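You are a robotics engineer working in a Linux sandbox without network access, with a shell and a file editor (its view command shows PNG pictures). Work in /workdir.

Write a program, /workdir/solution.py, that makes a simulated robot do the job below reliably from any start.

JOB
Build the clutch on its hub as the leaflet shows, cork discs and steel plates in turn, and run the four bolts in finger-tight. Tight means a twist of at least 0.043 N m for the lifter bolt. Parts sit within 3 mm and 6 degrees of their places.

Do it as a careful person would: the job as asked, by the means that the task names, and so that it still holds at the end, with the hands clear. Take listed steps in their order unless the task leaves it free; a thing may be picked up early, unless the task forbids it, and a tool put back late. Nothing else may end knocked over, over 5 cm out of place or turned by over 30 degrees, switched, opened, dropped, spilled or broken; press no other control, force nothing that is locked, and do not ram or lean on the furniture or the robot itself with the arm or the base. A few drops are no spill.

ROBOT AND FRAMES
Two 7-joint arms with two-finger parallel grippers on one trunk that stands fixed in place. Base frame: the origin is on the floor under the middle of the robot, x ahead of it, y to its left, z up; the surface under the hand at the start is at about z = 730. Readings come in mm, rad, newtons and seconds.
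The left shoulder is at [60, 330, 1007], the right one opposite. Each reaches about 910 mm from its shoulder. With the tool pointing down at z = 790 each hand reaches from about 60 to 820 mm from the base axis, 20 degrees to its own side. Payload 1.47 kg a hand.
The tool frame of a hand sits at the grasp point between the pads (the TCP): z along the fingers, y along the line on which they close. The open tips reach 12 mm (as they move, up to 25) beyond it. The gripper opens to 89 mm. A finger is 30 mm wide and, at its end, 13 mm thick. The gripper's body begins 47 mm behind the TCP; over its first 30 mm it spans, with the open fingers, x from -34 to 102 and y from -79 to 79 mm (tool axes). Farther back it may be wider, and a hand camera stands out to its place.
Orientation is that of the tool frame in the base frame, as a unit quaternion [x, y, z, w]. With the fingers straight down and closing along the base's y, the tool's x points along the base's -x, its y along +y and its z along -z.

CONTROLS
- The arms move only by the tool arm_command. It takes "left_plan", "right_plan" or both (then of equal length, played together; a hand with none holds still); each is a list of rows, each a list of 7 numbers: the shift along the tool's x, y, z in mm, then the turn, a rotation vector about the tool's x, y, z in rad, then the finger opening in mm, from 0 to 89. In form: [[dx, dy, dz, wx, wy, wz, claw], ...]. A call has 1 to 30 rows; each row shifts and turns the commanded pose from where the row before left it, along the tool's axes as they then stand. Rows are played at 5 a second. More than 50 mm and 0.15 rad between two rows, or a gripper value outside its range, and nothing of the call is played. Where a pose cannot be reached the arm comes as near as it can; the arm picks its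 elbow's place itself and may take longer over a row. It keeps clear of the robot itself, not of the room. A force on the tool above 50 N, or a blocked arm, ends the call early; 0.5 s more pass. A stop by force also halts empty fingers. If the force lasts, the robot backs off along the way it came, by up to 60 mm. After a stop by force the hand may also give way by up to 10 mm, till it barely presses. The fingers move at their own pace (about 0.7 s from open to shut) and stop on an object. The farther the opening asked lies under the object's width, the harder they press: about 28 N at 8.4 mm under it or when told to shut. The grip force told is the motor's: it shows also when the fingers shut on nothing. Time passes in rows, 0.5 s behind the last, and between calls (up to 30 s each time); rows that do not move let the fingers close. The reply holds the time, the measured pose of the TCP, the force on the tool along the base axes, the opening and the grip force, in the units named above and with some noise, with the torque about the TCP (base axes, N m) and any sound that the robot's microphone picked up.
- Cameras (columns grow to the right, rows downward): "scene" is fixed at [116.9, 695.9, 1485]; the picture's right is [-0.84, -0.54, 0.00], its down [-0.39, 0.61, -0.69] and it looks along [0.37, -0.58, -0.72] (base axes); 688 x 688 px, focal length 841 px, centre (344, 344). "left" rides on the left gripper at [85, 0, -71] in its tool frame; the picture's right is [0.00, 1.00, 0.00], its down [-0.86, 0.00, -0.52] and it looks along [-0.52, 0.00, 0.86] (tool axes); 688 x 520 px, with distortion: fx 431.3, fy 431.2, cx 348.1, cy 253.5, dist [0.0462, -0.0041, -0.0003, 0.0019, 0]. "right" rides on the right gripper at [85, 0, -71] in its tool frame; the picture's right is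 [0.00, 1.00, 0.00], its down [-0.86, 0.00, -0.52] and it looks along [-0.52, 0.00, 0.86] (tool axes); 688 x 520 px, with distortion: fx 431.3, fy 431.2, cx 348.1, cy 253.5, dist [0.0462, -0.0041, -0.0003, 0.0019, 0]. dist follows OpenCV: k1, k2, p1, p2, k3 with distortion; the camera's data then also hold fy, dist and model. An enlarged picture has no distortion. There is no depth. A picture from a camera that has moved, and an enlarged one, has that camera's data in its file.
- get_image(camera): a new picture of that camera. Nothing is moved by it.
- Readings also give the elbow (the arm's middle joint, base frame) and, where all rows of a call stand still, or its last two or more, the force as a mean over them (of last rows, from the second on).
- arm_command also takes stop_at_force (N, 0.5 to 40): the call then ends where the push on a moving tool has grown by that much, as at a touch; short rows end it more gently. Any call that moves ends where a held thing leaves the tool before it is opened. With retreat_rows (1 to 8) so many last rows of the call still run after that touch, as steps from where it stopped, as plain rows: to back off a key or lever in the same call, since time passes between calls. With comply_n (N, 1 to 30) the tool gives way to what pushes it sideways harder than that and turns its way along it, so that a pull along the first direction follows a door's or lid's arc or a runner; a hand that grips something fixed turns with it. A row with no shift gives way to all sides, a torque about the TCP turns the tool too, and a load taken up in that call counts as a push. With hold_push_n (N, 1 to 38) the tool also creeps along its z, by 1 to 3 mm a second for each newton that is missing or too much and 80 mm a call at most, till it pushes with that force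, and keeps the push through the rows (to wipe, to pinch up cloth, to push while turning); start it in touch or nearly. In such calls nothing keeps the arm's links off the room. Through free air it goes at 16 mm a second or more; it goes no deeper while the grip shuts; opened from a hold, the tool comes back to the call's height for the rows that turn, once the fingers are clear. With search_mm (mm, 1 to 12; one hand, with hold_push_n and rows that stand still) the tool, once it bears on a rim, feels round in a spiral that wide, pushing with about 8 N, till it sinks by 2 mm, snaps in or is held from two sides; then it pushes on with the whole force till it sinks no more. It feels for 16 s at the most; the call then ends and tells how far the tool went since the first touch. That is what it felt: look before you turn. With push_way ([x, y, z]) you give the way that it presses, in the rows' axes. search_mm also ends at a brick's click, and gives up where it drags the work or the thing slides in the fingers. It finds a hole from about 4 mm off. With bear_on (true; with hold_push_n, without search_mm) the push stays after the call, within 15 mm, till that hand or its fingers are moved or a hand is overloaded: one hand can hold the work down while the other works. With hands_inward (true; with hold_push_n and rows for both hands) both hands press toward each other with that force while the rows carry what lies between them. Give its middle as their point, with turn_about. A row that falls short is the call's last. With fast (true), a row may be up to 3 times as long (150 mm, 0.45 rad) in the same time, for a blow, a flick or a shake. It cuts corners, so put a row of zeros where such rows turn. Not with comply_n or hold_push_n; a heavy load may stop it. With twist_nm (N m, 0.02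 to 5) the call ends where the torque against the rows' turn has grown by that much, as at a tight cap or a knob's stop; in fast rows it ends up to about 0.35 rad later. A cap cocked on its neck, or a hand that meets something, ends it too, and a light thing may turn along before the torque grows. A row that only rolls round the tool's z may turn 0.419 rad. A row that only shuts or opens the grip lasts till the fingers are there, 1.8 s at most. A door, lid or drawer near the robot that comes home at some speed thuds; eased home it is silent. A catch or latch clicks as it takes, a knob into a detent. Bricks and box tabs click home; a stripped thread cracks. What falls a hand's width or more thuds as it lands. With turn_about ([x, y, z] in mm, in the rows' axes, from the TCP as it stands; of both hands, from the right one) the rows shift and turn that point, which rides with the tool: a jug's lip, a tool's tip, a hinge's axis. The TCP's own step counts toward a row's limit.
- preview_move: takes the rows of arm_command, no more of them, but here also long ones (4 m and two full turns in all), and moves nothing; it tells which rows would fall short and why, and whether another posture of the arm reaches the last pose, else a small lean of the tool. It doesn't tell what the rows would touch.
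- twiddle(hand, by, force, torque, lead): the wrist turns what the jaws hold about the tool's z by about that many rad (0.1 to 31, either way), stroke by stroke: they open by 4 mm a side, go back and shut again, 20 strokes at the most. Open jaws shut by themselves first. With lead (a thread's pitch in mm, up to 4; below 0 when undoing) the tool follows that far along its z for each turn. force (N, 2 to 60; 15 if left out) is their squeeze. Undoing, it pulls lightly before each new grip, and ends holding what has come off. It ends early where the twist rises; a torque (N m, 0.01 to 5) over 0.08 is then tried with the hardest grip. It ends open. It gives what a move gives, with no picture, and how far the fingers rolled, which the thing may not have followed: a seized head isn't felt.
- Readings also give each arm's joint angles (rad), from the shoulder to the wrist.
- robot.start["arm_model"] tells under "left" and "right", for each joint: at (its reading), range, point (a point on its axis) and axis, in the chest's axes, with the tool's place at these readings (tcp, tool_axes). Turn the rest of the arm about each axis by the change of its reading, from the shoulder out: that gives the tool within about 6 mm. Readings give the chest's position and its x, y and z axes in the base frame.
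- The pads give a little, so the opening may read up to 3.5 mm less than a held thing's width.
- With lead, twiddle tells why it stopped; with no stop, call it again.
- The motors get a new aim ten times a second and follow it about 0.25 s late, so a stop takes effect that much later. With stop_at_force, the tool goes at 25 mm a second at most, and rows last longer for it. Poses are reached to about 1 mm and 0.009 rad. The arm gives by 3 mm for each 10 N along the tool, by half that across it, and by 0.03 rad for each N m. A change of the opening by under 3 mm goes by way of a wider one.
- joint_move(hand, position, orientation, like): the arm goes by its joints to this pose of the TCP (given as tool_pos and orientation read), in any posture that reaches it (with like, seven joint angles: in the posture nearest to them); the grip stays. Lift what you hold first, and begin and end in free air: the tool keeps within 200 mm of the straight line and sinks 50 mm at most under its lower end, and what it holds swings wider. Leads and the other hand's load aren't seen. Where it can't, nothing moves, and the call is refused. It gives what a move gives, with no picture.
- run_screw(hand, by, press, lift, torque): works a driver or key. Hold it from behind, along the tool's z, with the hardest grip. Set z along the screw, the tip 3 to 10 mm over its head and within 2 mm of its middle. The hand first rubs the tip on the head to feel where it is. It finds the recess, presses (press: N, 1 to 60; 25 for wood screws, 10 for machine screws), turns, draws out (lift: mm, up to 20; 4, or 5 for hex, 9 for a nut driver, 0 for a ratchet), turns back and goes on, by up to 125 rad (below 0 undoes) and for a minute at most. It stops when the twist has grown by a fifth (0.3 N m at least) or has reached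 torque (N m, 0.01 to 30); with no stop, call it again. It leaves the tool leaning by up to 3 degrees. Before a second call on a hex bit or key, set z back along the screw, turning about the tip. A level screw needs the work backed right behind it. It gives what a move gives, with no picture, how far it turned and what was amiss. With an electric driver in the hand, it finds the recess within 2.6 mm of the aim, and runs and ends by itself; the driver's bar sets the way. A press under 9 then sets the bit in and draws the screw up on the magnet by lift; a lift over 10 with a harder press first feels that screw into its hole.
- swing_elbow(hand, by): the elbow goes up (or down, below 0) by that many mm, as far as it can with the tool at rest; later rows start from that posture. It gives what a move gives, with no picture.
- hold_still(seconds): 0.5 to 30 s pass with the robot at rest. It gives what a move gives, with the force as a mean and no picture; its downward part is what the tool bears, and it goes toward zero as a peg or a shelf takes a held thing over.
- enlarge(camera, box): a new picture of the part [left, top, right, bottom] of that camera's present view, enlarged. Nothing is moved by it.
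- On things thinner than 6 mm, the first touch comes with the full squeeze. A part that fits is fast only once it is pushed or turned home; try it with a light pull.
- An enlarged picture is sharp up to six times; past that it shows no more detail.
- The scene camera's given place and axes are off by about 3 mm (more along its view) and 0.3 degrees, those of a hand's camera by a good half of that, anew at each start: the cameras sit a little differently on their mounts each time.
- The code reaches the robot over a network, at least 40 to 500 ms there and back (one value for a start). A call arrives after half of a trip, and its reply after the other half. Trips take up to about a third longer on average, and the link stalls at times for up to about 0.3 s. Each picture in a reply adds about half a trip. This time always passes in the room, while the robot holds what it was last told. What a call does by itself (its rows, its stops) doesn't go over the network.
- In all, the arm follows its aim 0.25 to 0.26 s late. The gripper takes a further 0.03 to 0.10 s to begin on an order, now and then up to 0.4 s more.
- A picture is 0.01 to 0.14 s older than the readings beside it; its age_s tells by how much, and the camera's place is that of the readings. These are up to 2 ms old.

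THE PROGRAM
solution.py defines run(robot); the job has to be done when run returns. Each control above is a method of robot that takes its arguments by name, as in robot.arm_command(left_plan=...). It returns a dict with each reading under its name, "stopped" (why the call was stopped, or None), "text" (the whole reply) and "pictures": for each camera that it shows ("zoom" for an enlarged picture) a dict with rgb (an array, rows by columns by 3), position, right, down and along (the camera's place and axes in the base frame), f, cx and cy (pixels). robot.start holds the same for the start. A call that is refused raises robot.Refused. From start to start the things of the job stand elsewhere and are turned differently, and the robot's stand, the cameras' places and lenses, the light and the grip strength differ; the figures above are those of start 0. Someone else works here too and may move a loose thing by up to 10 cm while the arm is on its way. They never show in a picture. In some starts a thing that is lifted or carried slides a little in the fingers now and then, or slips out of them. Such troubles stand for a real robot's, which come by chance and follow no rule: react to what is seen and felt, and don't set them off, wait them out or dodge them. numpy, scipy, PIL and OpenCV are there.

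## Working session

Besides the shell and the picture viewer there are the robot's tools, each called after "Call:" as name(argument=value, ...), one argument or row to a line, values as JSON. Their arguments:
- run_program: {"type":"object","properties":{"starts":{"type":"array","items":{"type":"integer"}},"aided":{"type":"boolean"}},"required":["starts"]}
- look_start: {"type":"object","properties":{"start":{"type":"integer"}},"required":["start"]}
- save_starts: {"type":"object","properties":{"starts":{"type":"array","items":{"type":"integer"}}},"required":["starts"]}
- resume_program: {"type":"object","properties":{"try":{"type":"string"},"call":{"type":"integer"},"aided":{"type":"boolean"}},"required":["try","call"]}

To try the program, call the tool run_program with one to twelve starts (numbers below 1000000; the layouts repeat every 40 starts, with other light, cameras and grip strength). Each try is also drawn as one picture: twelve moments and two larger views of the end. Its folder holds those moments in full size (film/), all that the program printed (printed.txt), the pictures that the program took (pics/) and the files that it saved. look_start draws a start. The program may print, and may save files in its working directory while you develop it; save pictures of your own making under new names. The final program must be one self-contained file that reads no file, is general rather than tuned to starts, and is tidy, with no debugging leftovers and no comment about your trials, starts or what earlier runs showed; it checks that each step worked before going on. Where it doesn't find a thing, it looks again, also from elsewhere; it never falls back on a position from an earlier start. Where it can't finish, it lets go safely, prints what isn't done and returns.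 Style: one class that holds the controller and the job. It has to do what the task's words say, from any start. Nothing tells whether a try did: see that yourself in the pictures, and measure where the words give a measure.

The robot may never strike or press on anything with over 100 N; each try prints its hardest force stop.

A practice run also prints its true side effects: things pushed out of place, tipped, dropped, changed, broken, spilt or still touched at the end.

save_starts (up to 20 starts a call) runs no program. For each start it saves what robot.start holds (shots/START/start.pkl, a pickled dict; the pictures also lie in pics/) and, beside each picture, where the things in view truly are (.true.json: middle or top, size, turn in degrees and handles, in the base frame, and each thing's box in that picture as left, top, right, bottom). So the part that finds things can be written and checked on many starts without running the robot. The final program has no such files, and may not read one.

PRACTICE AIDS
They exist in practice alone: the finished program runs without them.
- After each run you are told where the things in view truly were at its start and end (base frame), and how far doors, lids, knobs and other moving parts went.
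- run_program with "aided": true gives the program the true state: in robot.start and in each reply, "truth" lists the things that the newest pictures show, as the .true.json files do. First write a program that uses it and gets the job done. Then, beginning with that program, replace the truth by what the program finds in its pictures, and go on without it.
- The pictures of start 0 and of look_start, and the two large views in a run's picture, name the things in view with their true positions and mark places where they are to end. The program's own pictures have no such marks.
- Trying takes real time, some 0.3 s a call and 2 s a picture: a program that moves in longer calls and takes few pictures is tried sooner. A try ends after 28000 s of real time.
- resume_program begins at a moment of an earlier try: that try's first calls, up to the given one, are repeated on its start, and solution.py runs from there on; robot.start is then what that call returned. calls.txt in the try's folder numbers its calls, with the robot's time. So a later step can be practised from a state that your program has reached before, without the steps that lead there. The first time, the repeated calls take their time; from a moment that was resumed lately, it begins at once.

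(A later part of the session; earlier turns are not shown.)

```bash
cd /workdir; cat src/q_job.py; cat dev/x6.py
```

```text
    # --------------------------------------------------------- clearing a way

    def free_spots(self, radius, near):
        """Places on the bench with room for a part, flat ones close to a point first."""
        taken = footprint(np.vstack([skin(thing) for thing in [self.hub, *self.loose]]), 6) | ~self.area
        room, flat = (CELL * cv2.distanceTransform(np.uint8(mask), cv2.DIST_L2, 3)[::8, ::8] for mask in (~taken, self.plain))
        cost = norm(GRID[::8, ::8] - near[:2]) / 100 + 3 * (flat < radius) + np.maximum(0, radius + 50 - room) / 10
        fits = room > radius + 15
        return GRID[::8, ::8][fits][np.argsort(cost[fits])]

    def park(self, hand):
        """Sets the load down on a free spot of the bench, or failing that where it is."""
        load, obstacles = self.load[hand], self.obstacles(hand)
        start = compose(self.tool(hand), load.held)
        level = swing(start[1][:, 2], UP) @ start[1]
        spots = self.free_spots(SHAPES[load.kind].radius, (start[0] + self.hub.pose[0]) / 2)
        poses = (compose((np.r_[spot, RIB_TOP + 8], about_z(yaw) @ level), inverse(load.held))
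                 for spot, yaw in product(spots[:120:3], (0, 45, -45, 90, -90)))
        poses = (pose for pose in poses if self.room(moved(pose, np.r_[-12 * UP, 0, 0, 0]), obstacles, load.width + 9) > 6
                 and self.strain(hand, pose, obstacles) is not None)
        any(self.travel(hand, pose) for pose in islice(poses, 5))
        self.shift(hand, (TABLE - 1 - self.lowest(hand, self.aim[hand])) * UP, 2, stop_at_force=3)
        if self.holds(hand):
            self.loose.append(Record(kind=load.kind, pose=compose(self.tool(hand), load.held), failures=0,
                                     doubt=spread(2, 3, 5, 3)))
            log('PARKED', desc(self.loose[-1]))  #D
        self.let_go(hand, load.width + 9)
        self.shift(hand, 30 * UP, 6)

    def shove_choices(self, thing):
        """The shoves that an arm can give a thing, each with its hand and its cost."""
        obstacles = self.surroundings(thing)
        near = obstacles[norm(obstacles[:, :3] - middle(thing)) < 260]
        shoves = sorted(shoves_for(thing, near, self.hub), key=lambda shove: shove.cost + 3 * self.tries_at(shove.start))
        for shove in shoves:
            position, axes = shove.start
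            stops = [(position + offset, axes) for offset in
                     (*np.outer(np.linspace(0, shove.length, 8), shove.way), *np.outer((-20, -DRAW_BACK), axes[:, 2]))]
            if all(self.room(stop, near, shove.opening, floor=BASE_TOP + 2) > 0.7 for stop in stops):
                for hand in HANDS:
                    strains = [self.strain(hand, stop, obstacles) for stop in (stops[0], stops[7], self.lifted(hand, stops[-1]))]
                    if None not in strains:
                        yield shove.cost + 3 * self.tries_at(shove.start) + 0.5 * max(strains), hand, shove

    def shove(self, thing):
        """Pushes a thing with the side of a finger to where it can be gripped."""
        for _, hand, shove in sorted(islice(self.shove_choices(thing), 12), key=itemgetter(0))[:5]:
            position, axes = shove.start
            log('SHOVE', hand, desc(thing), 'rel', middle(thing) - self.hub.pose[0], 'way', shove.way, shove.length, 'z', axes[:, 2], 'cost %.1f' % shove.cost)  #D
            self.tried.append(shove.start)
            self.make_way_for(hand)
            self.set_claw(hand, shove.opening)
            if not self.travel(hand, (position - DRAW_BACK * axes[:, 2], axes)):
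                continue
            if norm(position - self.hub.pose[0]) < 130:
                position = position + self.see_hub(hand, self.look(hand))[0].pose[0] - self.hub.pose[0]
            if not self.slide(hand, (position, axes), 3, stop_at_force=4):
                self.shift(hand, -1.5 * axes[:, 2], 2)
            if norm(self.aim[hand][0] - position) < 7:
                self.shift(hand, shove.length * shove.way, 3, stop_at_force=12)
                log('  shoved', self.aim[hand][0] - position)  #D
                thing.pose = (thing.pose[0] + shove.way * ((self.aim[hand][0] - position) @ shove.way - 5), thing.pose[1])
                self.shift(hand, -3 * shove.way, 3)
            self.shift(hand, -DRAW_BACK * axes[:, 2], 6, stop_at_force=12)
            thing.failures = 0
            self.look_at(thing)
            return
        log('NO SHOVE', desc(thing))  #D

    def clear_under_flange(self, kind):
        """Finds all four parts of a kind and brings out those that cannot be gripped under the flange."""
        for _ in range(8):
            self.search(kind, len(POSTS))
            stuck = [thing for thing in self.of_kind(kind) if self.off_axis(thing) < FLANGE + 14 and not self.best_grip(thing)]
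            if not stuck:
                break
            if self.look_at(stuck[0]):
                self.shove(stuck[0])

    # --------------------------------------------------------------- fetching

    def off_axis(self, thing):
        return norm((middle(thing) - self.hub.pose[0])[:2])

    def look_at(self, thing):
        """Takes stock close to a thing; tells whether it is still there."""
        place = middle(thing)
        if thing.kind in SLIM and self.off_axis(thing) < FLANGE + 6 and self.height_of(thing) < FLANGE_TOP:
            self.peek_under(heading(place - self.hub.pose[0]))
        else:
            self.inspect(place, CLOSE_VIEW)
        if any(other is thing for other in self.loose):
            return True
        if not any(norm(middle(other) - place) < 40 for other in self.of_kind(thing.kind)):
            self.inspect(place, OVERVIEW)
        return False

    def effort(self, thing):
        """How hard a part is to take; one that is left on the hub comes before all others."""
        return (8 * any(lies_on(other, thing) for other in self.loose) - 3 * any(lies_on(thing, other) for other in self.loose)
                - 30 * (self.height_of(thing) > FLANGE_TOP - 2) + thing.failures + self.off_axis(thing) / 200)

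    def top_of_pile(self, thing):
        for _ in range(4):
            thing = next((other for other in self.loose if lies_on(other, thing)), thing)
        return thing

    def best_grip(self, thing):
        """The hand and the grip that suit a thing best, or None."""
        choices = []
        over_hub = (self.hub.pose[0] + 100 * UP, hand_axes(180, 0))
        for rank, hand in enumerate(self.hands_for(middle(thing))):
            handicap = 1.5 * rank + 2 * (self.posture(hand, over_hub) is None) + 6 * self.setbacks.count((hand, thing.kind))
            if not choices or handicap < choices[0][0]:
                choices += [(cost + handicap, hand, grip) for cost, grip in islice(self.grip_choices(hand, thing), 1)]
        return min(choices, key=itemgetter(0))[1:] if choices else None

    def fetch(self, kind):
        """Picks up a part of a kind, first clearing what is in its way; gives the hand that holds it, or None."""
        for _ in range(14):
            if not self.search(kind, 1):
                break
            wanted = min(self.of_kind(kind), key=self.effort)
            if not self.look_at(wanted):
                continue
            thing = self.top_of_pile(wanted)
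            choice = self.best_grip(thing)
            thing.failures += 1
            if choice is None or thing.failures > 3 and thing.kind not in ROUND:
                self.shove(thing)
            elif self.pick_up(choice[0], thing, choice[1]):
                if thing.kind == kind:
                    return choice[0]
                self.park(choice[0])
        return None

    # --------------------------------------------------------------- building

    def see_on_hub(self, hand, kind, place):
        """The part that has been let go over a place, with its pose taken against the hub, or None."""
        if not self.view_from(hand, self.hub.pose[0] + DRUM_TOP * UP, 220, (62, 72, 52)):
            return None
        points = skin(self.hub)
        view = self.look(hand, points[points[:, 2] > BASE_TOP + 15], 10)
        seat = Record(kind=kind, pose=compose(self.hub.pose, place))
        hub = fit(view, "hub", self.hub.pose, spread(1.5, 1.5, 0.3, 0.3), [seat, *self.built])
        rises = np.arange(0, (DRUM_TOP if kind in RINGS else POST_TOP) + 4 - place[0][2], 6)
        found = max((fit(view, kind, compose(hub.pose, (place[0] + rise * UP, place[1])), spread(1, 3, 4, 2),
                         [hub], kind == "spring") for rise in rises), key=attrgetter("score"))
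        log('RESULT', desc(found), to_local(hub.pose, found.pose[0]), 'for', place[0], 'hub %.2f' % hub.score)  #D
        found.pose, found.failures = compose(self.hub.pose, compose(inverse(hub.pose), found.pose)), 0
        return found if found.score > LIKELY else None

    def misfit(self, part, place):
        """How far a part is from its place: sideways and upward in mm, tilt and twist in degrees."""
        offset, axes = compose(inverse(compose(self.hub.pose, place)), part.pose)
        twist = 0 if part.kind in SLIM else wrap(heading(axes[:, 0]), SHAPES[part.kind].period)
        return np.array([norm(offset[:2]), offset[2], degrees_between(axes[:, 2], UP), twist])

    def settle(self, hand, part, twist):
        """Presses lightly on both sides of a disc or plate on the drum and turns it back by its twist."""
        self.set_claw(hand, 85)
        obstacles, over = self.obstacles(hand), self.hub.pose[0] + (DRUM_TOP + 10 + tip_reach(85)) * UP
        poses = [(over, hand_axes(yaw, 0)) for yaw in (180, 135, 225, 90, 270)]
        if any(self.travel(hand, pose) for pose in poses if self.strain(hand, pose, obstacles) is not None):
            self.shift(hand, (self.height_of(part) - DRUM_TOP - 10) * UP, 2, stop_at_force=3)
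            rolls = [np.radians(twist) / 4] * 4 if abs(twist) > 2.5 else [0.04, -0.04, -0.04, 0.04]
            self.play(hand, [[0, 0, 0, 0, 0, roll, 85] for roll in [0, 0, *rolls, 0]], hold_push_n=3)
            self.shift(hand, (over[2] - self.aim[hand][0][2]) * UP, 5)

    def seat(self, hand, kind, place):
        """Checks the part that has been let go and helps it down; tells whether it is in its place."""
        for attempt in range(4):
            part = self.see_on_hub(hand, kind, place) or self.see_on_hub(hand, kind, place)
            if part is None:
                return False
            miss = self.misfit(part, place)
            if (abs(miss) < (2.4, 2.2, 4.5, 4.5)).all():
                self.built.append(part)
                return True
            log('MISFIT', miss)  #D
            if miss[1] < -2.2 and kind in RINGS:
                return False
            if kind not in RINGS or miss[0] > 4 or attempt == 3:
                break
            self.settle(hand, part, miss[3])
        part.doubt = spread(1.5, 1.5, 2, 2)
        self.loose.append(part)
        return False

    def tighten(self, hand, place):
        """Runs in the bolt that has been let go in its post; tells whether it is there."""
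        bolt = Record(kind="bolt", pose=compose(self.hub.pose, place), seen=False, tight=False)
        self.built.append(bolt)
        for worker in (hand, hand, *without(HANDS, hand)):
            self.make_way_for(worker)
            bolt.tight = self.run_in(worker, bolt)
            if bolt.tight:
                break
        if not bolt.seen:
            self.built.pop()
        return bolt.seen

    def add_part(self, kind, place):
        """Fetches a part and fits it; tells whether it is in its place."""
        for _ in range(6):
            hand = self.fetch(kind)
            if hand is None:
                return False
            turned = self.put_on(hand, place)
            if turned is None and self.holds(hand):
                self.setbacks.append((hand, kind))
                self.shift(hand, 20 * UP, 5)
                self.park(hand)
                continue
            self.let_go(hand, self.load[hand].width + RELEASE)
            self.shift(hand, 25 * UP, 8)
            if turned is not None and (self.tighten(hand, turned) if kind == "bolt" else self.seat(hand, kind, turned)):
                return True
            self.inspect(self.hub.pose[0], 300)
        return False

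    def build(self):
        """Builds the clutch; gives what is not done, or None."""
        for hand in HANDS:
            self.swing_to(hand, self.rest_pose(hand), self.posture(hand, self.rest_pose(hand)))
            self.set_claw(hand, WIDE_OPEN)
            self.calibrate(hand)
        if not self.find_hub():
            return "the hub was not found, so nothing is built"
        self.survey()
        for t in sorted(self.loose, key=attrgetter('kind')): log('LOOSE', middle(t), desc(t))  #D
        return self.follow_leaflet()

    def follow_leaflet(self):
        for number, (kind, position) in list(enumerate(STEPS))[len(self.built):]:
            log('STEP', number, kind, self.state['t'], 'cpu %.0f' % _time.process_time())  #D
            if kind == "star":
                self.clear_under_flange("bolt")
            if not self.add_part(kind, (np.array(position, float), np.eye(3))):
                return "these parts are not fitted: " + ", ".join(NAMES[name] for name, _ in STEPS[number:])
        slack = sum(part.kind == "bolt" and not part.tight for part in self.built)
        return f"{slack} of the bolts did not come tight" if slack else None

    def work(self):
        """Does the job, then empties the hands and takes them clear."""
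        try:
            undone = self.build()
        except self.robot.Refused as refusal:
            undone = f"the work was broken off with {len(self.built)} of {len(STEPS)} parts fitted ({refusal})"
        for hand in HANDS:
            if self.load[hand]:
                self.park(hand)
            self.rest(hand)
        print(f"Not done: {undone}." if undone else "The clutch is built and its four bolts are finger-tight.")


def run(robot):
    Clutch(robot).work()
VARIANT = [None]
def rim_grips(thing):
    lean, beyond, squeeze = VARIANT[0]
    rims = {"cork": [(0, 40.1 if lean > 20 else 37.2, 57, 0)], "steel": [(15, 40.1, 51.1, 0)] if lean > 20 else [(0, 37.3, 51.1, 0)]}
    half = SHAPES[thing.kind].height / 2
    for first, inner, outer, cost in rims[thing.kind]:
        for angle in range(first, 360, 30):
            point = to_world(thing.pose, spoke(float(angle)) * (inner + outer) / 2 + half * UP)
            free = point[2] - half - (TABLE + 6)
            for side in (-90, 90):
                grip = make_grip(thing, thing.pose[1], angle + side, lean, point, half + beyond, outer - inner,
                                 cost + 2 * max(0, beyond + 1.5 - free), squeeze=squeeze, least=half + beyond - 1.5, across=0 if lean < 20 else None)
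                grip.reaches_under = 20
                yield grip

def run(robot):
    c = Clutch(robot)
    for hand in HANDS:
        c.swing_to(hand, c.rest_pose(hand), c.posture(hand, c.rest_pose(hand)))
        c.set_claw(hand, WIDE_OPEN); c.calibrate(hand)
    c.find_hub()
    st = c.stations()
    for k in (4, 7): c.inspect(st[k], OVERVIEW)
    variants = [(0, 4, 9), (45, 5.5, 7), (45, 2.2, 6), (0, 4, 6), (30, 5.5, 7), (0, 2.5, 7), (45, 5.5, 7), (0, 4, 9)]
    for v in variants:
        VARIANT[0] = v
        for attempt in range(3):
            corks = [t for t in c.of_kind('cork') if not any(lies_on(o, t) for o in c.loose) and middle(t)[2] > 739]
            if not corks: c.inspect(st[4], OVERVIEW); c.inspect(st[7], OVERVIEW); continue
            thing = min(corks, key=lambda t: 3 * t.failures - middle(t)[2] + norm(middle(t)[:2] - (480, 250)) / 60)
            if not c.look_at(thing): continue
            choice = next(c.grip_choices('left', thing), None)
            if not choice: thing.failures += 1; continue
            hand, grip = 'left', choice[1]
            log('TEST', v)
            if c.pick_up(hand, thing, grip): break
            thing.failures += 1; log('  no pick')
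        else: continue
        low = c.aim[hand]
        c.shift(hand, 50 * UP)
        home = c.aim[hand]; ring = compose(home, c.load[hand].held); q0 = c.joints(hand)
        def check(name):
            ok = c.holds(hand); log('  after', name, ok)
            return ok and c.see_load(hand, spread(1.5, 1.5, 3, 3))
        def steps():
            c.call('hold_still', seconds=4)
            yield 'still'
            c.shift(hand, np.array([0, 120, 0]), 25); c.slide(hand, home, 25)
            yield 'level rows'
            up = (home[0] + 30 * UP, turn(0.8 * home[1][:, 1] * np.sign(home[1][2, 0] + 0.1)) @ home[1]); q = c.posture(hand, up)
            if q is not None and c.swing_is_clear(hand, q0, q, c.obstacles(hand)): c.swing_to(hand, up, q); c.swing_to(hand, home, q0); yield 'tilt joints'
        for name in steps():
            if not check(name): break
        if c.holds(hand):
            c.slide(hand, low); c.shift(hand, -30 * UP, 4, stop_at_force=3)
        c.let_go(hand, grip.opening); c.shift(hand, 60 * UP)
        c.loose.append(thing); c.tried.clear()
```

```bash
cd /workdir; cat src/c_fit.py src/f_hint.py
```

```text
# ------------------------------------------------------ pictures and fitting

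def make_view(picture):
    """A picture without distortion, with the pose of its camera."""
    u, _, v = np.linalg.svd(np.array([picture["right"], picture["down"], picture["along"]]).T)
    rgb = np.asarray(picture["rgb"])
    return Record(rgb=rgb, pose=(np.array(picture["position"], float), u @ v), focal=picture["f"],
                  centre=np.array([picture["cx"], picture["cy"]]) - 0.5, blurred={},
                  free=np.ones(rgb.shape[:2], np.uint8))


def project(view, points):
    local = to_local(view.pose, points)
    return view.centre + view.focal * local[..., :2] / np.maximum(local[..., 2:], 1.0)


def on_level(view, pixels, z):
    """Where the rays through these pixels meet the height z."""
    flat = (np.asarray(pixels, float) - view.centre) / view.focal
    rays = np.concatenate([flat, np.ones_like(flat[..., :1])], -1) @ view.pose[1].T
    return view.pose[0] + rays * ((z - view.pose[0][2]) / np.minimum(rays[..., 2], -1e-3))[..., None]


def sample(image, pixels, border=cv2.BORDER_REPLICATE):
    grid = np.asarray(pixels, np.float32)
    rows = grid.reshape(-1, grid.shape[-2] if grid.ndim > 2 else 1, 2)
    values = cv2.remap(image, rows, None, cv2.INTER_LINEAR, borderMode=border)
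    return values.reshape(grid.shape[:-1] + image.shape[2:])


def in_sight(view, points):
    """Which points fall inside the picture and beside the fingers."""
    return sample(view.free, project(view, points), cv2.BORDER_CONSTANT) > 0


def log_image(view, blur=0.8):
    if blur not in view.blurred:
        smooth = cv2.GaussianBlur(view.rgb.astype(np.float32), (0, 0), blur)
        view.blurred[blur] = np.log(smooth + 25)
    return view.blurred[blur]


def behind_tubes(points, eye, tubes, skin=0.3):
    """Which points the tubes hide from the eye; a negative skin fattens the tubes."""
    way = eye - points
    rise = np.where(abs(way[:, 2]) < 1e-6, 1e-6, way[:, 2])
    hidden = np.zeros(len(points), bool)
    for x, y, inner, outer, bottom, top in tubes:
        ends = np.sort([(bottom + skin - points[:, 2]) / rise, (top - skin - points[:, 2]) / rise], 0)
        first, last = np.clip(ends, 0, 1)
        start, flat = points[:, :2] - (x, y), way[:, :2]
        nearest = np.clip(-(start * flat).sum(1) / ((flat ** 2).sum(1) + 1e-9), first, last)
        near, *far = (norm(start + t[:, None] * flat) for t in (nearest, first, last))
        hidden |= (last > first) & (near < outer - skin) & (np.maximum(*far) > inner + skin)
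    return hidden


def behind_things(points, view, things, skin=-0.8):
    hidden = np.zeros(len(points), bool)
    for thing in things:
        hidden |= behind_tubes(to_local(thing.pose, points), to_local(thing.pose, view.pose[0]),
                               SHAPES[thing.kind].tubes, skin)
    return hidden


def spring_envelope(eye):
    """The outline of a spring at any twist: its end coils and the flanks between them."""
    ends = SHAPES["spring"].edges
    sight, sideways = unit(eye - ends[:, :3]), unit(np.cross(ends[:, 3:6], eye - ends[:, :3]))
    sideways *= WIRE * np.sign(sideways[:, 2:] * ends[:, 9:10] + 1e-9)
    facing = sight[:, 2] * ends[:, 9]
    rims = np.c_[ends[:, :3] + sideways, ends[:, 3:6]][(facing > 0) | ((sight * ends[:, 6:9]).sum(1) > 0)]
    bore = np.c_[ends[:, :3] - sideways, ends[:, 3:6]][facing > 0.45]
    flanks = flank_lines(eye, 0, 0, 7.85, 2, 20) if norm(unit(eye - 11 * UP)[:2]) > 0.3 else rims[:0]
    return np.vstack([rims, bore, flanks])


def spring_coils(eye):
    """Both sides of a spring's wire, where no other coil hides them."""
    middles, tangents = COIL[2::4], np.gradient(COIL, axis=0)[2::4]
    sideways = WIRE * unit(np.cross(tangents, eye - middles))
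    points = np.vstack([middles + sideways, middles - sideways])
    sight = unit(eye - points)
    ahead = sight @ COIL.T - (sight * points).sum(1)[:, None]
    apart = (COIL ** 2).sum(1) - 2 * points @ COIL.T + (points ** 2).sum(1)[:, None] - ahead ** 2
    hidden = ((apart < (0.95 * WIRE) ** 2) & (ahead > 0)).any(1)
    return np.c_[points, np.tile(unit(tangents), (2, 1))][~hidden]


def flank_lines(eye, x, y, radius, bottom, top):
    across = unit(np.cross(UP, eye - [x, y, 0])) * radius
    return np.array([[*(side * across + [x, y, z]), *UP] for side in (-1, 1)
                     for z in np.arange(bottom, top + 0.1, 1.5)])


def outline(view, kind, pose, covers=(), round_only=False):
    """Places and tangents of the edges of a shape that the view shows."""
    model = SHAPES[kind]
    eye = to_local(pose, view.pose[0])
    if kind == "spring":
        edges = spring_envelope(eye) if round_only else spring_coils(eye)
    else:
        edges = model.edges[model.edges[:, 10] > 0] if round_only else model.edges
        sight = unit(eye - edges[:, :3])
        edges = edges[(sight[:, 2] * edges[:, 9] > 0) | ((sight * edges[:, 6:9]).sum(1) > 0.1), :6]
        edges = np.vstack([edges] + [flank_lines(eye, *flank) for flank in model.flanks
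                                     if abs(unit(eye - [*flank[:2], flank[4]])[2]) < 0.96])
        edges = edges[~behind_tubes(edges[:, :3], eye, model.tubes)]
    points, tangents = to_world(pose, edges[:, :3]), edges[:, 3:] @ pose[1].T
    if not len(points):
        return points, tangents
    seen = in_sight(view, points) & ~behind_things(points, view, covers)
    return points[seen], tangents[seen]


def edge_frames(view, points, tangents, origin):
    """Pixels, their normals, and how far each moves along its normal as the pose changes."""
    pixels = project(view, points)
    along = unit(project(view, points + 0.1 * tangents) - pixels)
    normals = np.c_[along[:, 1], -along[:, 0]]
    depth = to_local(view.pose, points)[:, 2:]
    slope = np.c_[view.focal * normals, -((pixels - view.centre) * normals).sum(1)] / depth
    slope = slope @ view.pose[1].T
    return pixels, normals, np.c_[slope, np.cross(points - origin, slope)]


def edge_profiles(view, pixels, normals, reach, step):
    """Offsets along the normals, and the contrast found at each."""
    count = int(np.ceil(reach / step)) + 1
    offsets = np.arange(-count, count + 1) * step
    blur = 0.8 if step < 1.1 else 1.6 if step < 2.2 else 3.0
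    values = sample(log_image(view, blur), pixels[:, None] + offsets[:, None] * normals[:, None])
    return offsets[1:-1], norm(values[:, 2:] - values[:, :-2]) * (blur + 0.5) / step


def edge_worth(contrast):
    return contrast ** 2 / (contrast ** 2 + 0.15 ** 2)


def nearest_edges(view, pixels, normals, reach):
    """Offset of the best edge near each pixel, and how much it can be trusted."""
    step = max(0.5, reach / 8)
    offsets, contrast = edge_profiles(view, pixels, normals, reach * 1.3, step)
    before, here, after = contrast[:, :-2], contrast[:, 1:-1], contrast[:, 2:]
    peaks = here * (here >= before) * (here >= after)
    best = (np.sqrt(peaks) * np.exp(-(offsets[1:-1] / reach) ** 2)).argmax(1)
    rows = np.arange(len(best))
    before, here, after = before[rows, best], here[rows, best], after[rows, best]
    shift = np.clip(0.5 * (before - after) / (before - 2 * here + after - 1e-6), -0.5, 0.5)
    return offsets[1 + best] + shift * step, edge_worth(peaks[rows, best])


def moved(pose, change):
    return pose[0] + change[:3], turn(change[3:]) @ pose[1]


def change_between(start, end):
    return np.r_[end[0] - start[0], turn_of(end[1] @ start[1].T)]


def spread(across, upward, tilt, twist):
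    """Covariance of a pose from deviations in mm and degrees."""
    return np.diag(np.r_[across, across, upward, np.radians([tilt, tilt, twist])] ** 2)


def pixels_per_mm(view, point):
    return view.focal / max(to_local(view.pose, point)[2], 20.0)


def camera_doubt(view, thing):
    """How far a camera that is not quite where it should be may misplace a thing."""
    error = 0.6 + 0.005 * norm(view.pose[0] - thing.pose[0])
    return spread(error, error, 1.2, 1.2)


def search_pose(view, kind, pose, doubt, covers, round_only):
    """Random search, coarse to fine, for the pose whose edges lie on the most contrast."""
    random = np.random.default_rng(0)
    root = np.linalg.cholesky(doubt)
    for scale in (1.0, 0.4, 0.15):
        points, tangents = outline(view, kind, pose, covers, round_only)
        if len(points) < 12:
            break
        pixels, normals, slopes = edge_frames(view, points, tangents, pose[0])
        slopes = slopes @ root * scale
        reach = min(3 * norm(slopes).max(), 120)
        if reach < 2.5:
            break
        step = max(0.7, reach / 22)
        offsets, contrast = edge_profiles(view, pixels, normals, reach, step)
        worth = edge_worth(contrast) + 0.25 * np.minimum(contrast, 1)
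        worth[:, [0, -1]] = 0
        grid = np.mgrid[-3:3:41j, -3:3:41j].reshape(2, -1).T @ np.linalg.svd(slopes, False)[2][:2]
        trials, rows = np.vstack([grid, random.normal(size=(2000, 6))]), np.arange(len(points))
        for jitter in (0.3, 0.18, 0.1, 0.05, 0):
            columns = np.rint((trials @ slopes.T - offsets[0]) / step).astype(int)
            scores = worth[rows, np.clip(columns, 0, len(offsets) - 1)].mean(1)
            elite = trials[np.argsort(0.004 * (trials ** 2).sum(1) - scores)[:25]]
            trials = np.vstack([elite, np.repeat(elite, 24, 0) + jitter * random.normal(size=(600, 6))])
        pose = moved(pose, root @ elite[0] * scale)
    return pose


def share_met(view, pixels, normals, met):
    """The share of edges that the picture shows running the right way, in the direction where it is least."""
    ways = 1.2 * np.stack([normals, normals[:, ::-1] * [1, -1]], 1)
    across, along = norm(sample(log_image(view, 1.6), pixels[:, None] + ways)
                         - sample(log_image(view, 1.6), pixels[:, None] - ways)).T
    met = met * np.exp(-(np.arctan2(along, across) / 0.6) ** 4)
    shares = np.linalg.solve(normals.T @ normals + 1e-3 * np.eye(2), normals.T @ (normals * met[:, None]))
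    return np.linalg.eigvals(shares).real.min() * min(1, len(met) / 30)


def polish_pose(view, kind, pose, prior, doubt, covers, round_only=False):
    """Robust least squares on the nearest edges; the score is the share of edges that are met."""
    weight = np.linalg.inv(doubt)
    fine = 0.5 + 0.12 * pixels_per_mm(view, pose[0])
    for reach in fine * np.array([3.0, 2.2, 1.6, 1.6]):
        points, tangents = outline(view, kind, pose, covers, round_only)
        if len(points) < 12:
            return Record(kind=kind, pose=pose, doubt=doubt, score=0.0, proof=0.0)
        pixels, normals, slopes = edge_frames(view, points, tangents, pose[0])
        offsets, trust = nearest_edges(view, pixels, normals, reach)
        change, strayed = np.zeros(6), change_between(prior, pose)
        for _ in range(4):
            misses = offsets - slopes @ change
            weights = trust / (1 + (misses / (0.4 * reach)) ** 2) ** 2 / (1.5 * fine) ** 2
            system = slopes.T @ (slopes * weights[:, None]) + weight
            change = np.linalg.solve(system, slopes.T @ (weights * offsets) - weight @ strayed)
        pose = moved(pose, change)
    met = trust * np.exp(-0.5 * (misses / fine) ** 2)
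    return Record(kind=kind, pose=pose, doubt=np.linalg.inv(system), score=met.sum() / max(len(met), 30),
                  proof=share_met(view, pixels + offsets[:, None] * normals, normals, met))


def best_twist(view, kind, pose, covers):
    """The turn about a shape's own axis at which its edges fit best."""
    period = SHAPES[kind].period
    reach = 1 + 0.6 * pixels_per_mm(view, pose[0])
    best = (-1.0, pose)
    for angle in np.arange(24) * period / 24 - period / 2:
        trial = (pose[0], pose[1] @ about_z(angle))
        points, tangents = outline(view, kind, trial, covers)
        if len(points) >= 12:
            offsets, trust = nearest_edges(view, *edge_frames(view, points, tangents, pose[0])[:2], reach)
            score = (trust * np.exp(-(offsets / reach) ** 2)).mean()
            if score > best[0]:
                best = (score, trial)
    return best[1]


def fit(view, kind, pose, doubt, covers=(), any_twist=False):
    """The thing of this kind that the view shows near a pose."""
    found = search_pose(view, kind, pose, doubt, covers, any_twist)
    if any_twist:
        rough = polish_pose(view, kind, found, pose, doubt, covers, True)
        twisted = best_twist(view, kind, rough.pose, covers)
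        pose = (pose[0], pose[1] @ rough.pose[1].T @ twisted[1])
        found = search_pose(view, kind, twisted, 2 * rough.doubt + spread(0.4, 0.6, 1, 1), covers, False)
    return polish_pose(view, kind, found, pose, doubt, covers)


def convincing(found, extra=0.0):
    """Whether a fit is good enough; a bolt has so few edges that it has to prove more."""
    return found.score > LIKELY + extra and (found.kind != "bolt" or found.proof > 0.3 + extra)


# ------------------------------------------------------------------ finding
# The bench is mapped on a grid. A tint is the logarithm of red and of blue against green.

CELL = 2.0
GRID = np.moveaxis(np.mgrid[150:1000:CELL, -760:620:CELL], 0, -1)
PART_LEVEL = TABLE + 13
TINTS = {"wood": (0.2, -0.29), "grey": (0.05, -0.08), "yellow": (0.26, -0.54), "green": (-0.2, -0.22),
         "blue": (-0.13, 0.13), "navy": (-0.2, 0.42), "red": (0.62, -0.14)}
# How a loose part may lie: its tilt, the step between the headings to try and the doubt in its tilt, in degrees.
LIES = {"cork": [(0, 360, 6)], "steel": [(0, 360, 6)], "gold": [(0, 360, 6)], "star": [(0, 360, 7), (18, 60, 7)],
        "spring": [(0, 360, 2), (90, 30, 6), (45, 60, 15)],
        "bolt": [(0, 360, 2), (180, 360, 2), (72, 30, 6), (100, 30, 6), (36, 60, 14)]}


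def disc(radius):
    size = 2 * int(radius / CELL) + 1
    return cv2.getStructuringElement(cv2.MORPH_ELLIPSE, (size, size))


def opened(mask, radius):
    return cv2.morphologyEx(mask.astype(np.uint8), cv2.MORPH_OPEN, disc(radius)) > 0


def closed(mask, radius):
    return ~opened(~mask, radius)


def cells_of(points):
    cells = np.rint((np.reshape(points, (-1, 3))[:, :2] - GRID[0, 0]) / CELL).astype(int)
    return tuple(np.clip(cells, 0, np.array(GRID.shape[:2]) - 1).T)


def footprint(points, margin):
    """The cells within a margin of these points."""
    mask = np.zeros(GRID.shape[:2], np.uint8)
    mask[cells_of(points)] = 1
    return cv2.dilate(mask, disc(margin)) > 0


def plan_of(view, z):
    """A view laid on the grid at a height: its colours, its edges, and which surface each cell seems to be.

    An edge is a complex number with twice its direction as the phase.
    """
    pixels = project(view, np.dstack([GRID, np.full(GRID.shape[:2], z)]))
    blur = round(max(0.8, 0.6 * pixels_per_mm(view, on_level(view, view.centre, z))), 1)
    image, shown = sample(log_image(view, blur), pixels), sample(view.free, pixels, cv2.BORDER_CONSTANT) > 0
    colour = np.log(np.exp(image) - 19)
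    tint = colour[..., [0, 2]] - colour[..., [1]]
    woody = shown & (norm(tint - TINTS["wood"]) < 0.15)
    if woody.sum() > 500:
        tint += TINTS["wood"] - np.median(tint[woody], 0)
    labels = np.argmin([norm(tint - np.float32(reference)) for reference in TINTS.values()], 0)
    dx, dy = (cv2.Sobel(image, cv2.CV_32F, a, b) / 4 for a, b in ((0, 1), (1, 0)))
    edges = ((dx + 1j * dy) ** 2).sum(-1)
    edges *= cv2.erode(shown.astype(np.uint8), disc(CELL)) / (abs(edges) + 0.15 ** 2)
    return Record(view=view, z=z, light=image.mean(-1), tint=tint, shown=shown, edges=edges,
                  **{name: shown & (labels == k) for k, name in enumerate(TINTS)})


def explained_by(plan, things, margin):
    """The cells on which these things appear."""
    points = np.vstack([np.zeros((0, 3))] + [skin(thing) for thing in things])
    return footprint(on_level(plan.view, project(plan.view, points), plan.z), margin)


def on_circles(values, radii, width, waves=0):
    """For each cell, the mean of the values on circles round it, weighted by a wave along them."""
    offsets = np.add.outer(np.arange(-36, 37), 1j * np.arange(-36, 37)) * CELL
    band = sum(np.exp(-0.5 * ((abs(offsets) - radius) / width) ** 2) / radius for radius in radii)
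    kernel = band / band.sum() * np.exp(1j * waves * np.angle(offsets))
    parts = (np.real, np.imag) if waves else (np.real,)
    return sum(cv2.filter2D(np.float32(part(values)), -1, np.float32(part(kernel))) for part in parts)


def peaks_of(plan, response, least, apart):
    cells = np.nonzero((response > least) & (response >= cv2.dilate(response, disc(apart))))
    log('peaks', np.c_[GRID[cells], 100 * response[cells]].round().astype(int).tolist()[:12])  #D
    return [np.r_[cell, plan.z] for cell in GRID[cells][np.argsort(-response[cells])]]


def hub_hints(plan):
    """Middles of grey discs with red round them, most likely first."""
    return peaks_of(plan, on_circles(plan.red, (62,), 4) * on_circles(plan.grey, (12, 28, 42), 5), 0.08, 30)


def round_hints(plan, things, allowed):
    """Middles of what may be plates (two circles) or cork discs (a reddish band) other than these things."""
    new = plan.shown & ~explained_by(plan, things, 3)
    redness = cv2.morphologyEx(cv2.blur(plan.tint @ np.float32([1, 0.5]), (2, 2)), cv2.MORPH_TOPHAT, disc(10))
    edges, band = plan.edges * new, np.minimum(redness / 0.16, 1) * new
    response = np.max([on_circles(edges, (40.4, 51), 1.6, 2), on_circles(edges, (31, 54.5), 1.6, 2),
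                       on_circles(band, (45.5,), 2) - on_circles(band, (33, 58), 2)], 0)
    return peaks_of(plan, response * allowed, 0.27, 6)


def star_hints(plan, allowed):
    """Middles of dark rings the size of the star plate's bearing with metal round them."""
    darkness = on_circles(plan.light, (13,), 1) - on_circles(plan.light, (8,), 1)
    return peaks_of(plan, darkness * on_circles(plan.grey, (4, 8, 11), 1.5) * allowed, 0.36, 16)


def patch_hints(plan, things, allowed, kind):
    """Middles of patches with the colour and size of a spring or bolt; the things begin with the hub."""
    base = norm(GRID - on_level(plan.view, project(plan.view, things[0].pose[0]), plan.z)[:2]) < FLANGE
    if kind == "spring":
        mask = closed((plan.navy | plan.blue & base) & ~explained_by(plan, things[1:], 3), 8)
    else:
        mask = opened((plan.grey | plan.wood & base) & ~explained_by(plan, things, 4), CELL)
    count, labels = cv2.connectedComponents((mask & allowed).astype(np.uint8))
    patches = sorted((np.nonzero(labels == label) for label in range(1, count)), key=lambda cells: -len(cells[0]))
    return [np.r_[GRID[cells].mean(0), plan.z] for cells in patches
            if 8 <= len(cells[0]) <= 350 and plan.light[cells].std() > 0.07]


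def first_guess(view, kind, axes, point, floor, covers):
    """The pose on a floor at which what shows of a part appears in the direction of a point."""
    points, pixel = SURFACES[kind][::3] @ axes.T, project(view, point)
    lift = floor - points[:, 2].min()
    origin = np.r_[on_level(view, pixel, lift + points[:, 2].mean())[:2] - points[:, :2].mean(0), lift]
    for _ in range(3 if kind in SLIM else 0):
        shown = (points + origin)[~behind_things(points + origin, view, covers[:1])]
        if len(shown):
            origin += 0.8 * (on_level(view, pixel, shown[:, 2].mean()) - shown.mean(0))
    return origin, axes


def recognise(view, point, kinds, floor, covers):
    """The part of one of these kinds that a view shows best in the direction of a point."""
    ray = np.r_[(view.pose[0] - point) / (view.pose[0] - point)[2], 0, 0, 0]
    fits = []
    for kind in kinds:
        for tilt, step, doubt in LIES[kind]:
            prior = spread(2.5, 0.7, doubt, 0.4 * step if 20 < tilt < 160 else 3) + 4.5 ** 2 * np.outer(ray, ray)
            for angle in range(0, 180 if tilt == 90 else 360, step):
                pose = first_guess(view, kind, about_z(angle) @ about_y(tilt), point, floor, covers)
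                found = fit(view, kind, pose, prior, covers, True)
                fits.append((found.score + found.proof - 0.012 * doubt, found))
            best = max(fits, key=itemgetter(0))[1]
            if convincing(best, 0.2):
                return best
    return best


def lies_on(upper, lower):
    """Whether one thing lies over a part of another."""
    if upper is lower or norm(middle(upper) - middle(lower)) > SHAPES[upper.kind].radius + SHAPES[lower.kind].radius:
        return False
    tops, bottoms = skin(upper), skin(lower)
    first, second = np.nonzero(cdist(tops[:, :2], bottoms[:, :2]) < 1.5)
    return len(first) > 12 and (tops[first, 2] - bottoms[second, 2]).mean() > 0
```

View /workdir/start0/pics/000_scene.png

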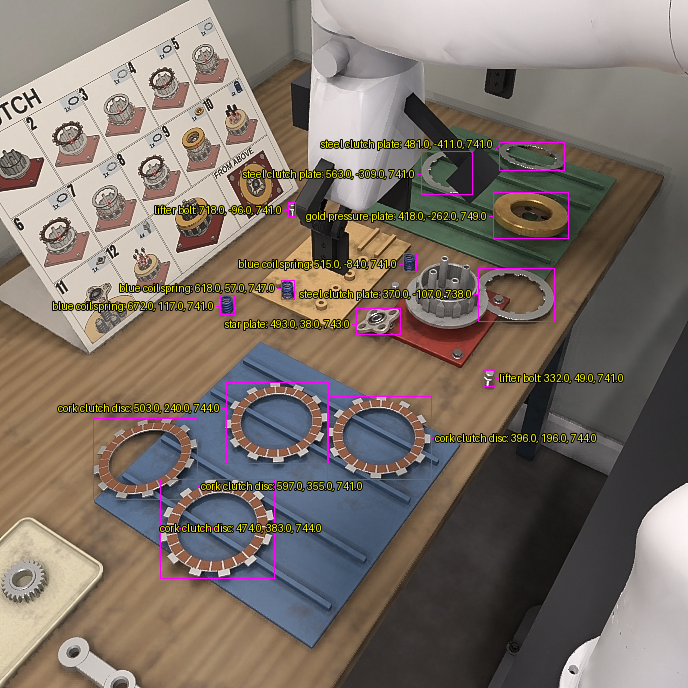

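```bash
cd /workdir; ls dev; cat dev/fake.py dev/build.py dev/why.py dev/ed.py; ls runs | tail -30; df -h . | tail -1
```

```text
__pycache__
build.py
e1.py
e2.py
e3.py
e4.py
e5.py
e6.py
e7.py
e8.py
ed.py
fake.py
hooks.py
hubs.pkl
lib.py
m_hub.py
m_noise.py
m_parts.py
meas.py
mon.log
mon.sh
mont.py
noise.pkl
q.py
q2.py
show.py
surv.py
t1.py
t2.py
t3.py
t4.py
t5.py
t6.py
t7.py
t8.py
t9.py
tests.py
truth.py
why.py
x1.py
x2.py
x3.py
x4.py
x5.py
x6.py
xlib.py
from lib import *
def fake(start=0):
    S=pickle.load(open(f'/workdir/shots/{start}/start.pkl','rb')); S['arm_model']=pickle.load(open('/workdir/runs/007_start0/arm.pkl','rb')); c=Clutch(Record(start=S,Refused=ValueError))
    def swing_to(hand,pose,angles):
        c.aim[hand]=pose; c.state[hand+'_joint angles']=angles; c.state[hand+'_tool_pos']=pose[0]; c.state[hand+'_orientation']=Rotation.from_matrix(pose[1]).as_quat(); return True
    def set_claw(hand,o,rows=1): c.state[hand+'_opening']=o; c.claw[hand]=o
    c.swing_to=swing_to; c.set_claw=set_claw; c.calibrate=lambda h:0
    return c
def restore(run,call=None):
    c=fake(); d0=None
    with open(glob.glob(f'/workdir/runs/{run}*/states.pk')[0] if not os.path.exists(f'/workdir/runs/{run}') else f'/workdir/runs/{run}/states.pk','rb') as f:
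        while 1:
            try: n,d=pickle.load(f)
            except EOFError: break
            if call is None or n<=call: d0=d
    c.__dict__.update(pickle.loads(__import__('zlib').decompress(d0) if d0[0]==0x78 else d0))
    for h in HANDS:
        q=c.__dict__.get('_q',{}).get(h); q=c.posture(h,c.aim[h]) if q is None else q
        c.swing_to(h,c.aim[h],q); c.state[h+'_opening']=c.load[h].width if c.load[h] else c.claw[h]
    return c
import glob,sys,re
src=''.join(open(f).read() for f in sorted(glob.glob('/workdir/src/*.py')))
if sys.argv[1:]==['final']:
    src=''.join(l for l in src.splitlines(True) if not l.rstrip().endswith('#D'))
else:
    src+=open('/workdir/dev/hooks.py').read()
    for a in sys.argv[1:]:
        if ':' in a: src=src.replace('RESUME = None','RESUME = (%r, %s)'%tuple(a.split(':')))
        else: src+='\n\n'+open(f'/workdir/dev/{a}.py').read()
open('/workdir/solution.py','w').write(src); compile(src,'solution.py','exec'); print(len(src.splitlines()),'lines')
from fake import *
import re
def why(c,hand,pose):
    obstacles=c.obstacles(hand)
    high, over, rest = c.lifted(hand, c.aim[hand]), c.lifted(hand, pose), c.rest_pose(hand)
    P=dict(now=c.joints(hand),**{k:c.posture(hand,v) for k,v in dict(high=high,over=over,rest=rest,pose=pose).items()})
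    for k,q in P.items(): print('   ',k,None if q is None else np.degrees(q).round())
    for a,b in (('now','high'),('high','over'),('high','rest'),('rest','over'),('over','pose')):
        if P[a] is None or P[b] is None: continue
        R=[];A=[];H=[]
        for s in np.linspace(0,1,9):
            q=P[a]+s*(P[b]-P[a]); p=arm_chain(c.arms[hand],q)[2]
            R.append(c.room(p,obstacles,c.opening(hand))); A.append(c.arm_room(hand,q,obstacles)+12); H.append(c.lowest(hand,p))
        print('   ',a,b,c.swing_is_clear(hand,P[a],P[b],obstacles),np.round(R),np.round(A),np.round(H))
if __name__=='__main__':
  for run,n in (('055_start22',128),('055_start22',172),('055_start9',125),('055_start9',163),('055_start0',616),('056_start22',0),('056_start1',0)):
    L=[l for l in open(f'/workdir/runs/{run}/log.txt') if 'NO TRAVEL' in l and (n==0 or l.startswith('[%d/'%n))][0]
    n=int(L[1:].split('/')[0]); print(run,L.strip())
    hand=L.split()[3]; p,z,x=[np.array(v.split(),float) for v in re.findall(r'\[([^\]/]*)\]',L)]
    z=unit(z); x=unit(x-z*(x@z)); c=restore(run,n)
    why(c,hand,(p,np.c_[x,np.cross(z,x),z]))
def sub(p,a,b,n=1):
    p=p if '/' in p else [f for f in __import__('glob').glob('/workdir/src/*.py') if f.split('/')[-1].startswith(p)][0]
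    s=open(p).read(); assert a in s,(p,a); assert n==0 or s.count(a)==1,('many',a); open(p,'w').write(s.replace(a,b))
def cut(p,a,b,new):
    p=p if '/' in p else [f for f in __import__('glob').glob('/workdir/src/*.py') if f.split('/')[-1].startswith(p)][0]
    s=open(p).read(); i=s.index(a); j=s.index(b,i) if b else len(s); open(p,'w').write(s[:i]+new+s[j:])
043_start0
044_start0
045_start0
046_start0
047_start0
048_start0
049_start0
050_start0
051_start0
052_start0
053_start0
054_start13
054_start22
054_start3
054_start9
055_start0
055_start22
055_start9
056_start0
056_start1
056_start22
056_start9
057_start12
057_start13
057_start2
057_start22
057_start3
057_start6
057_start8
057_start9
/dev/vda        252G  2.6G   79G   4% /
```

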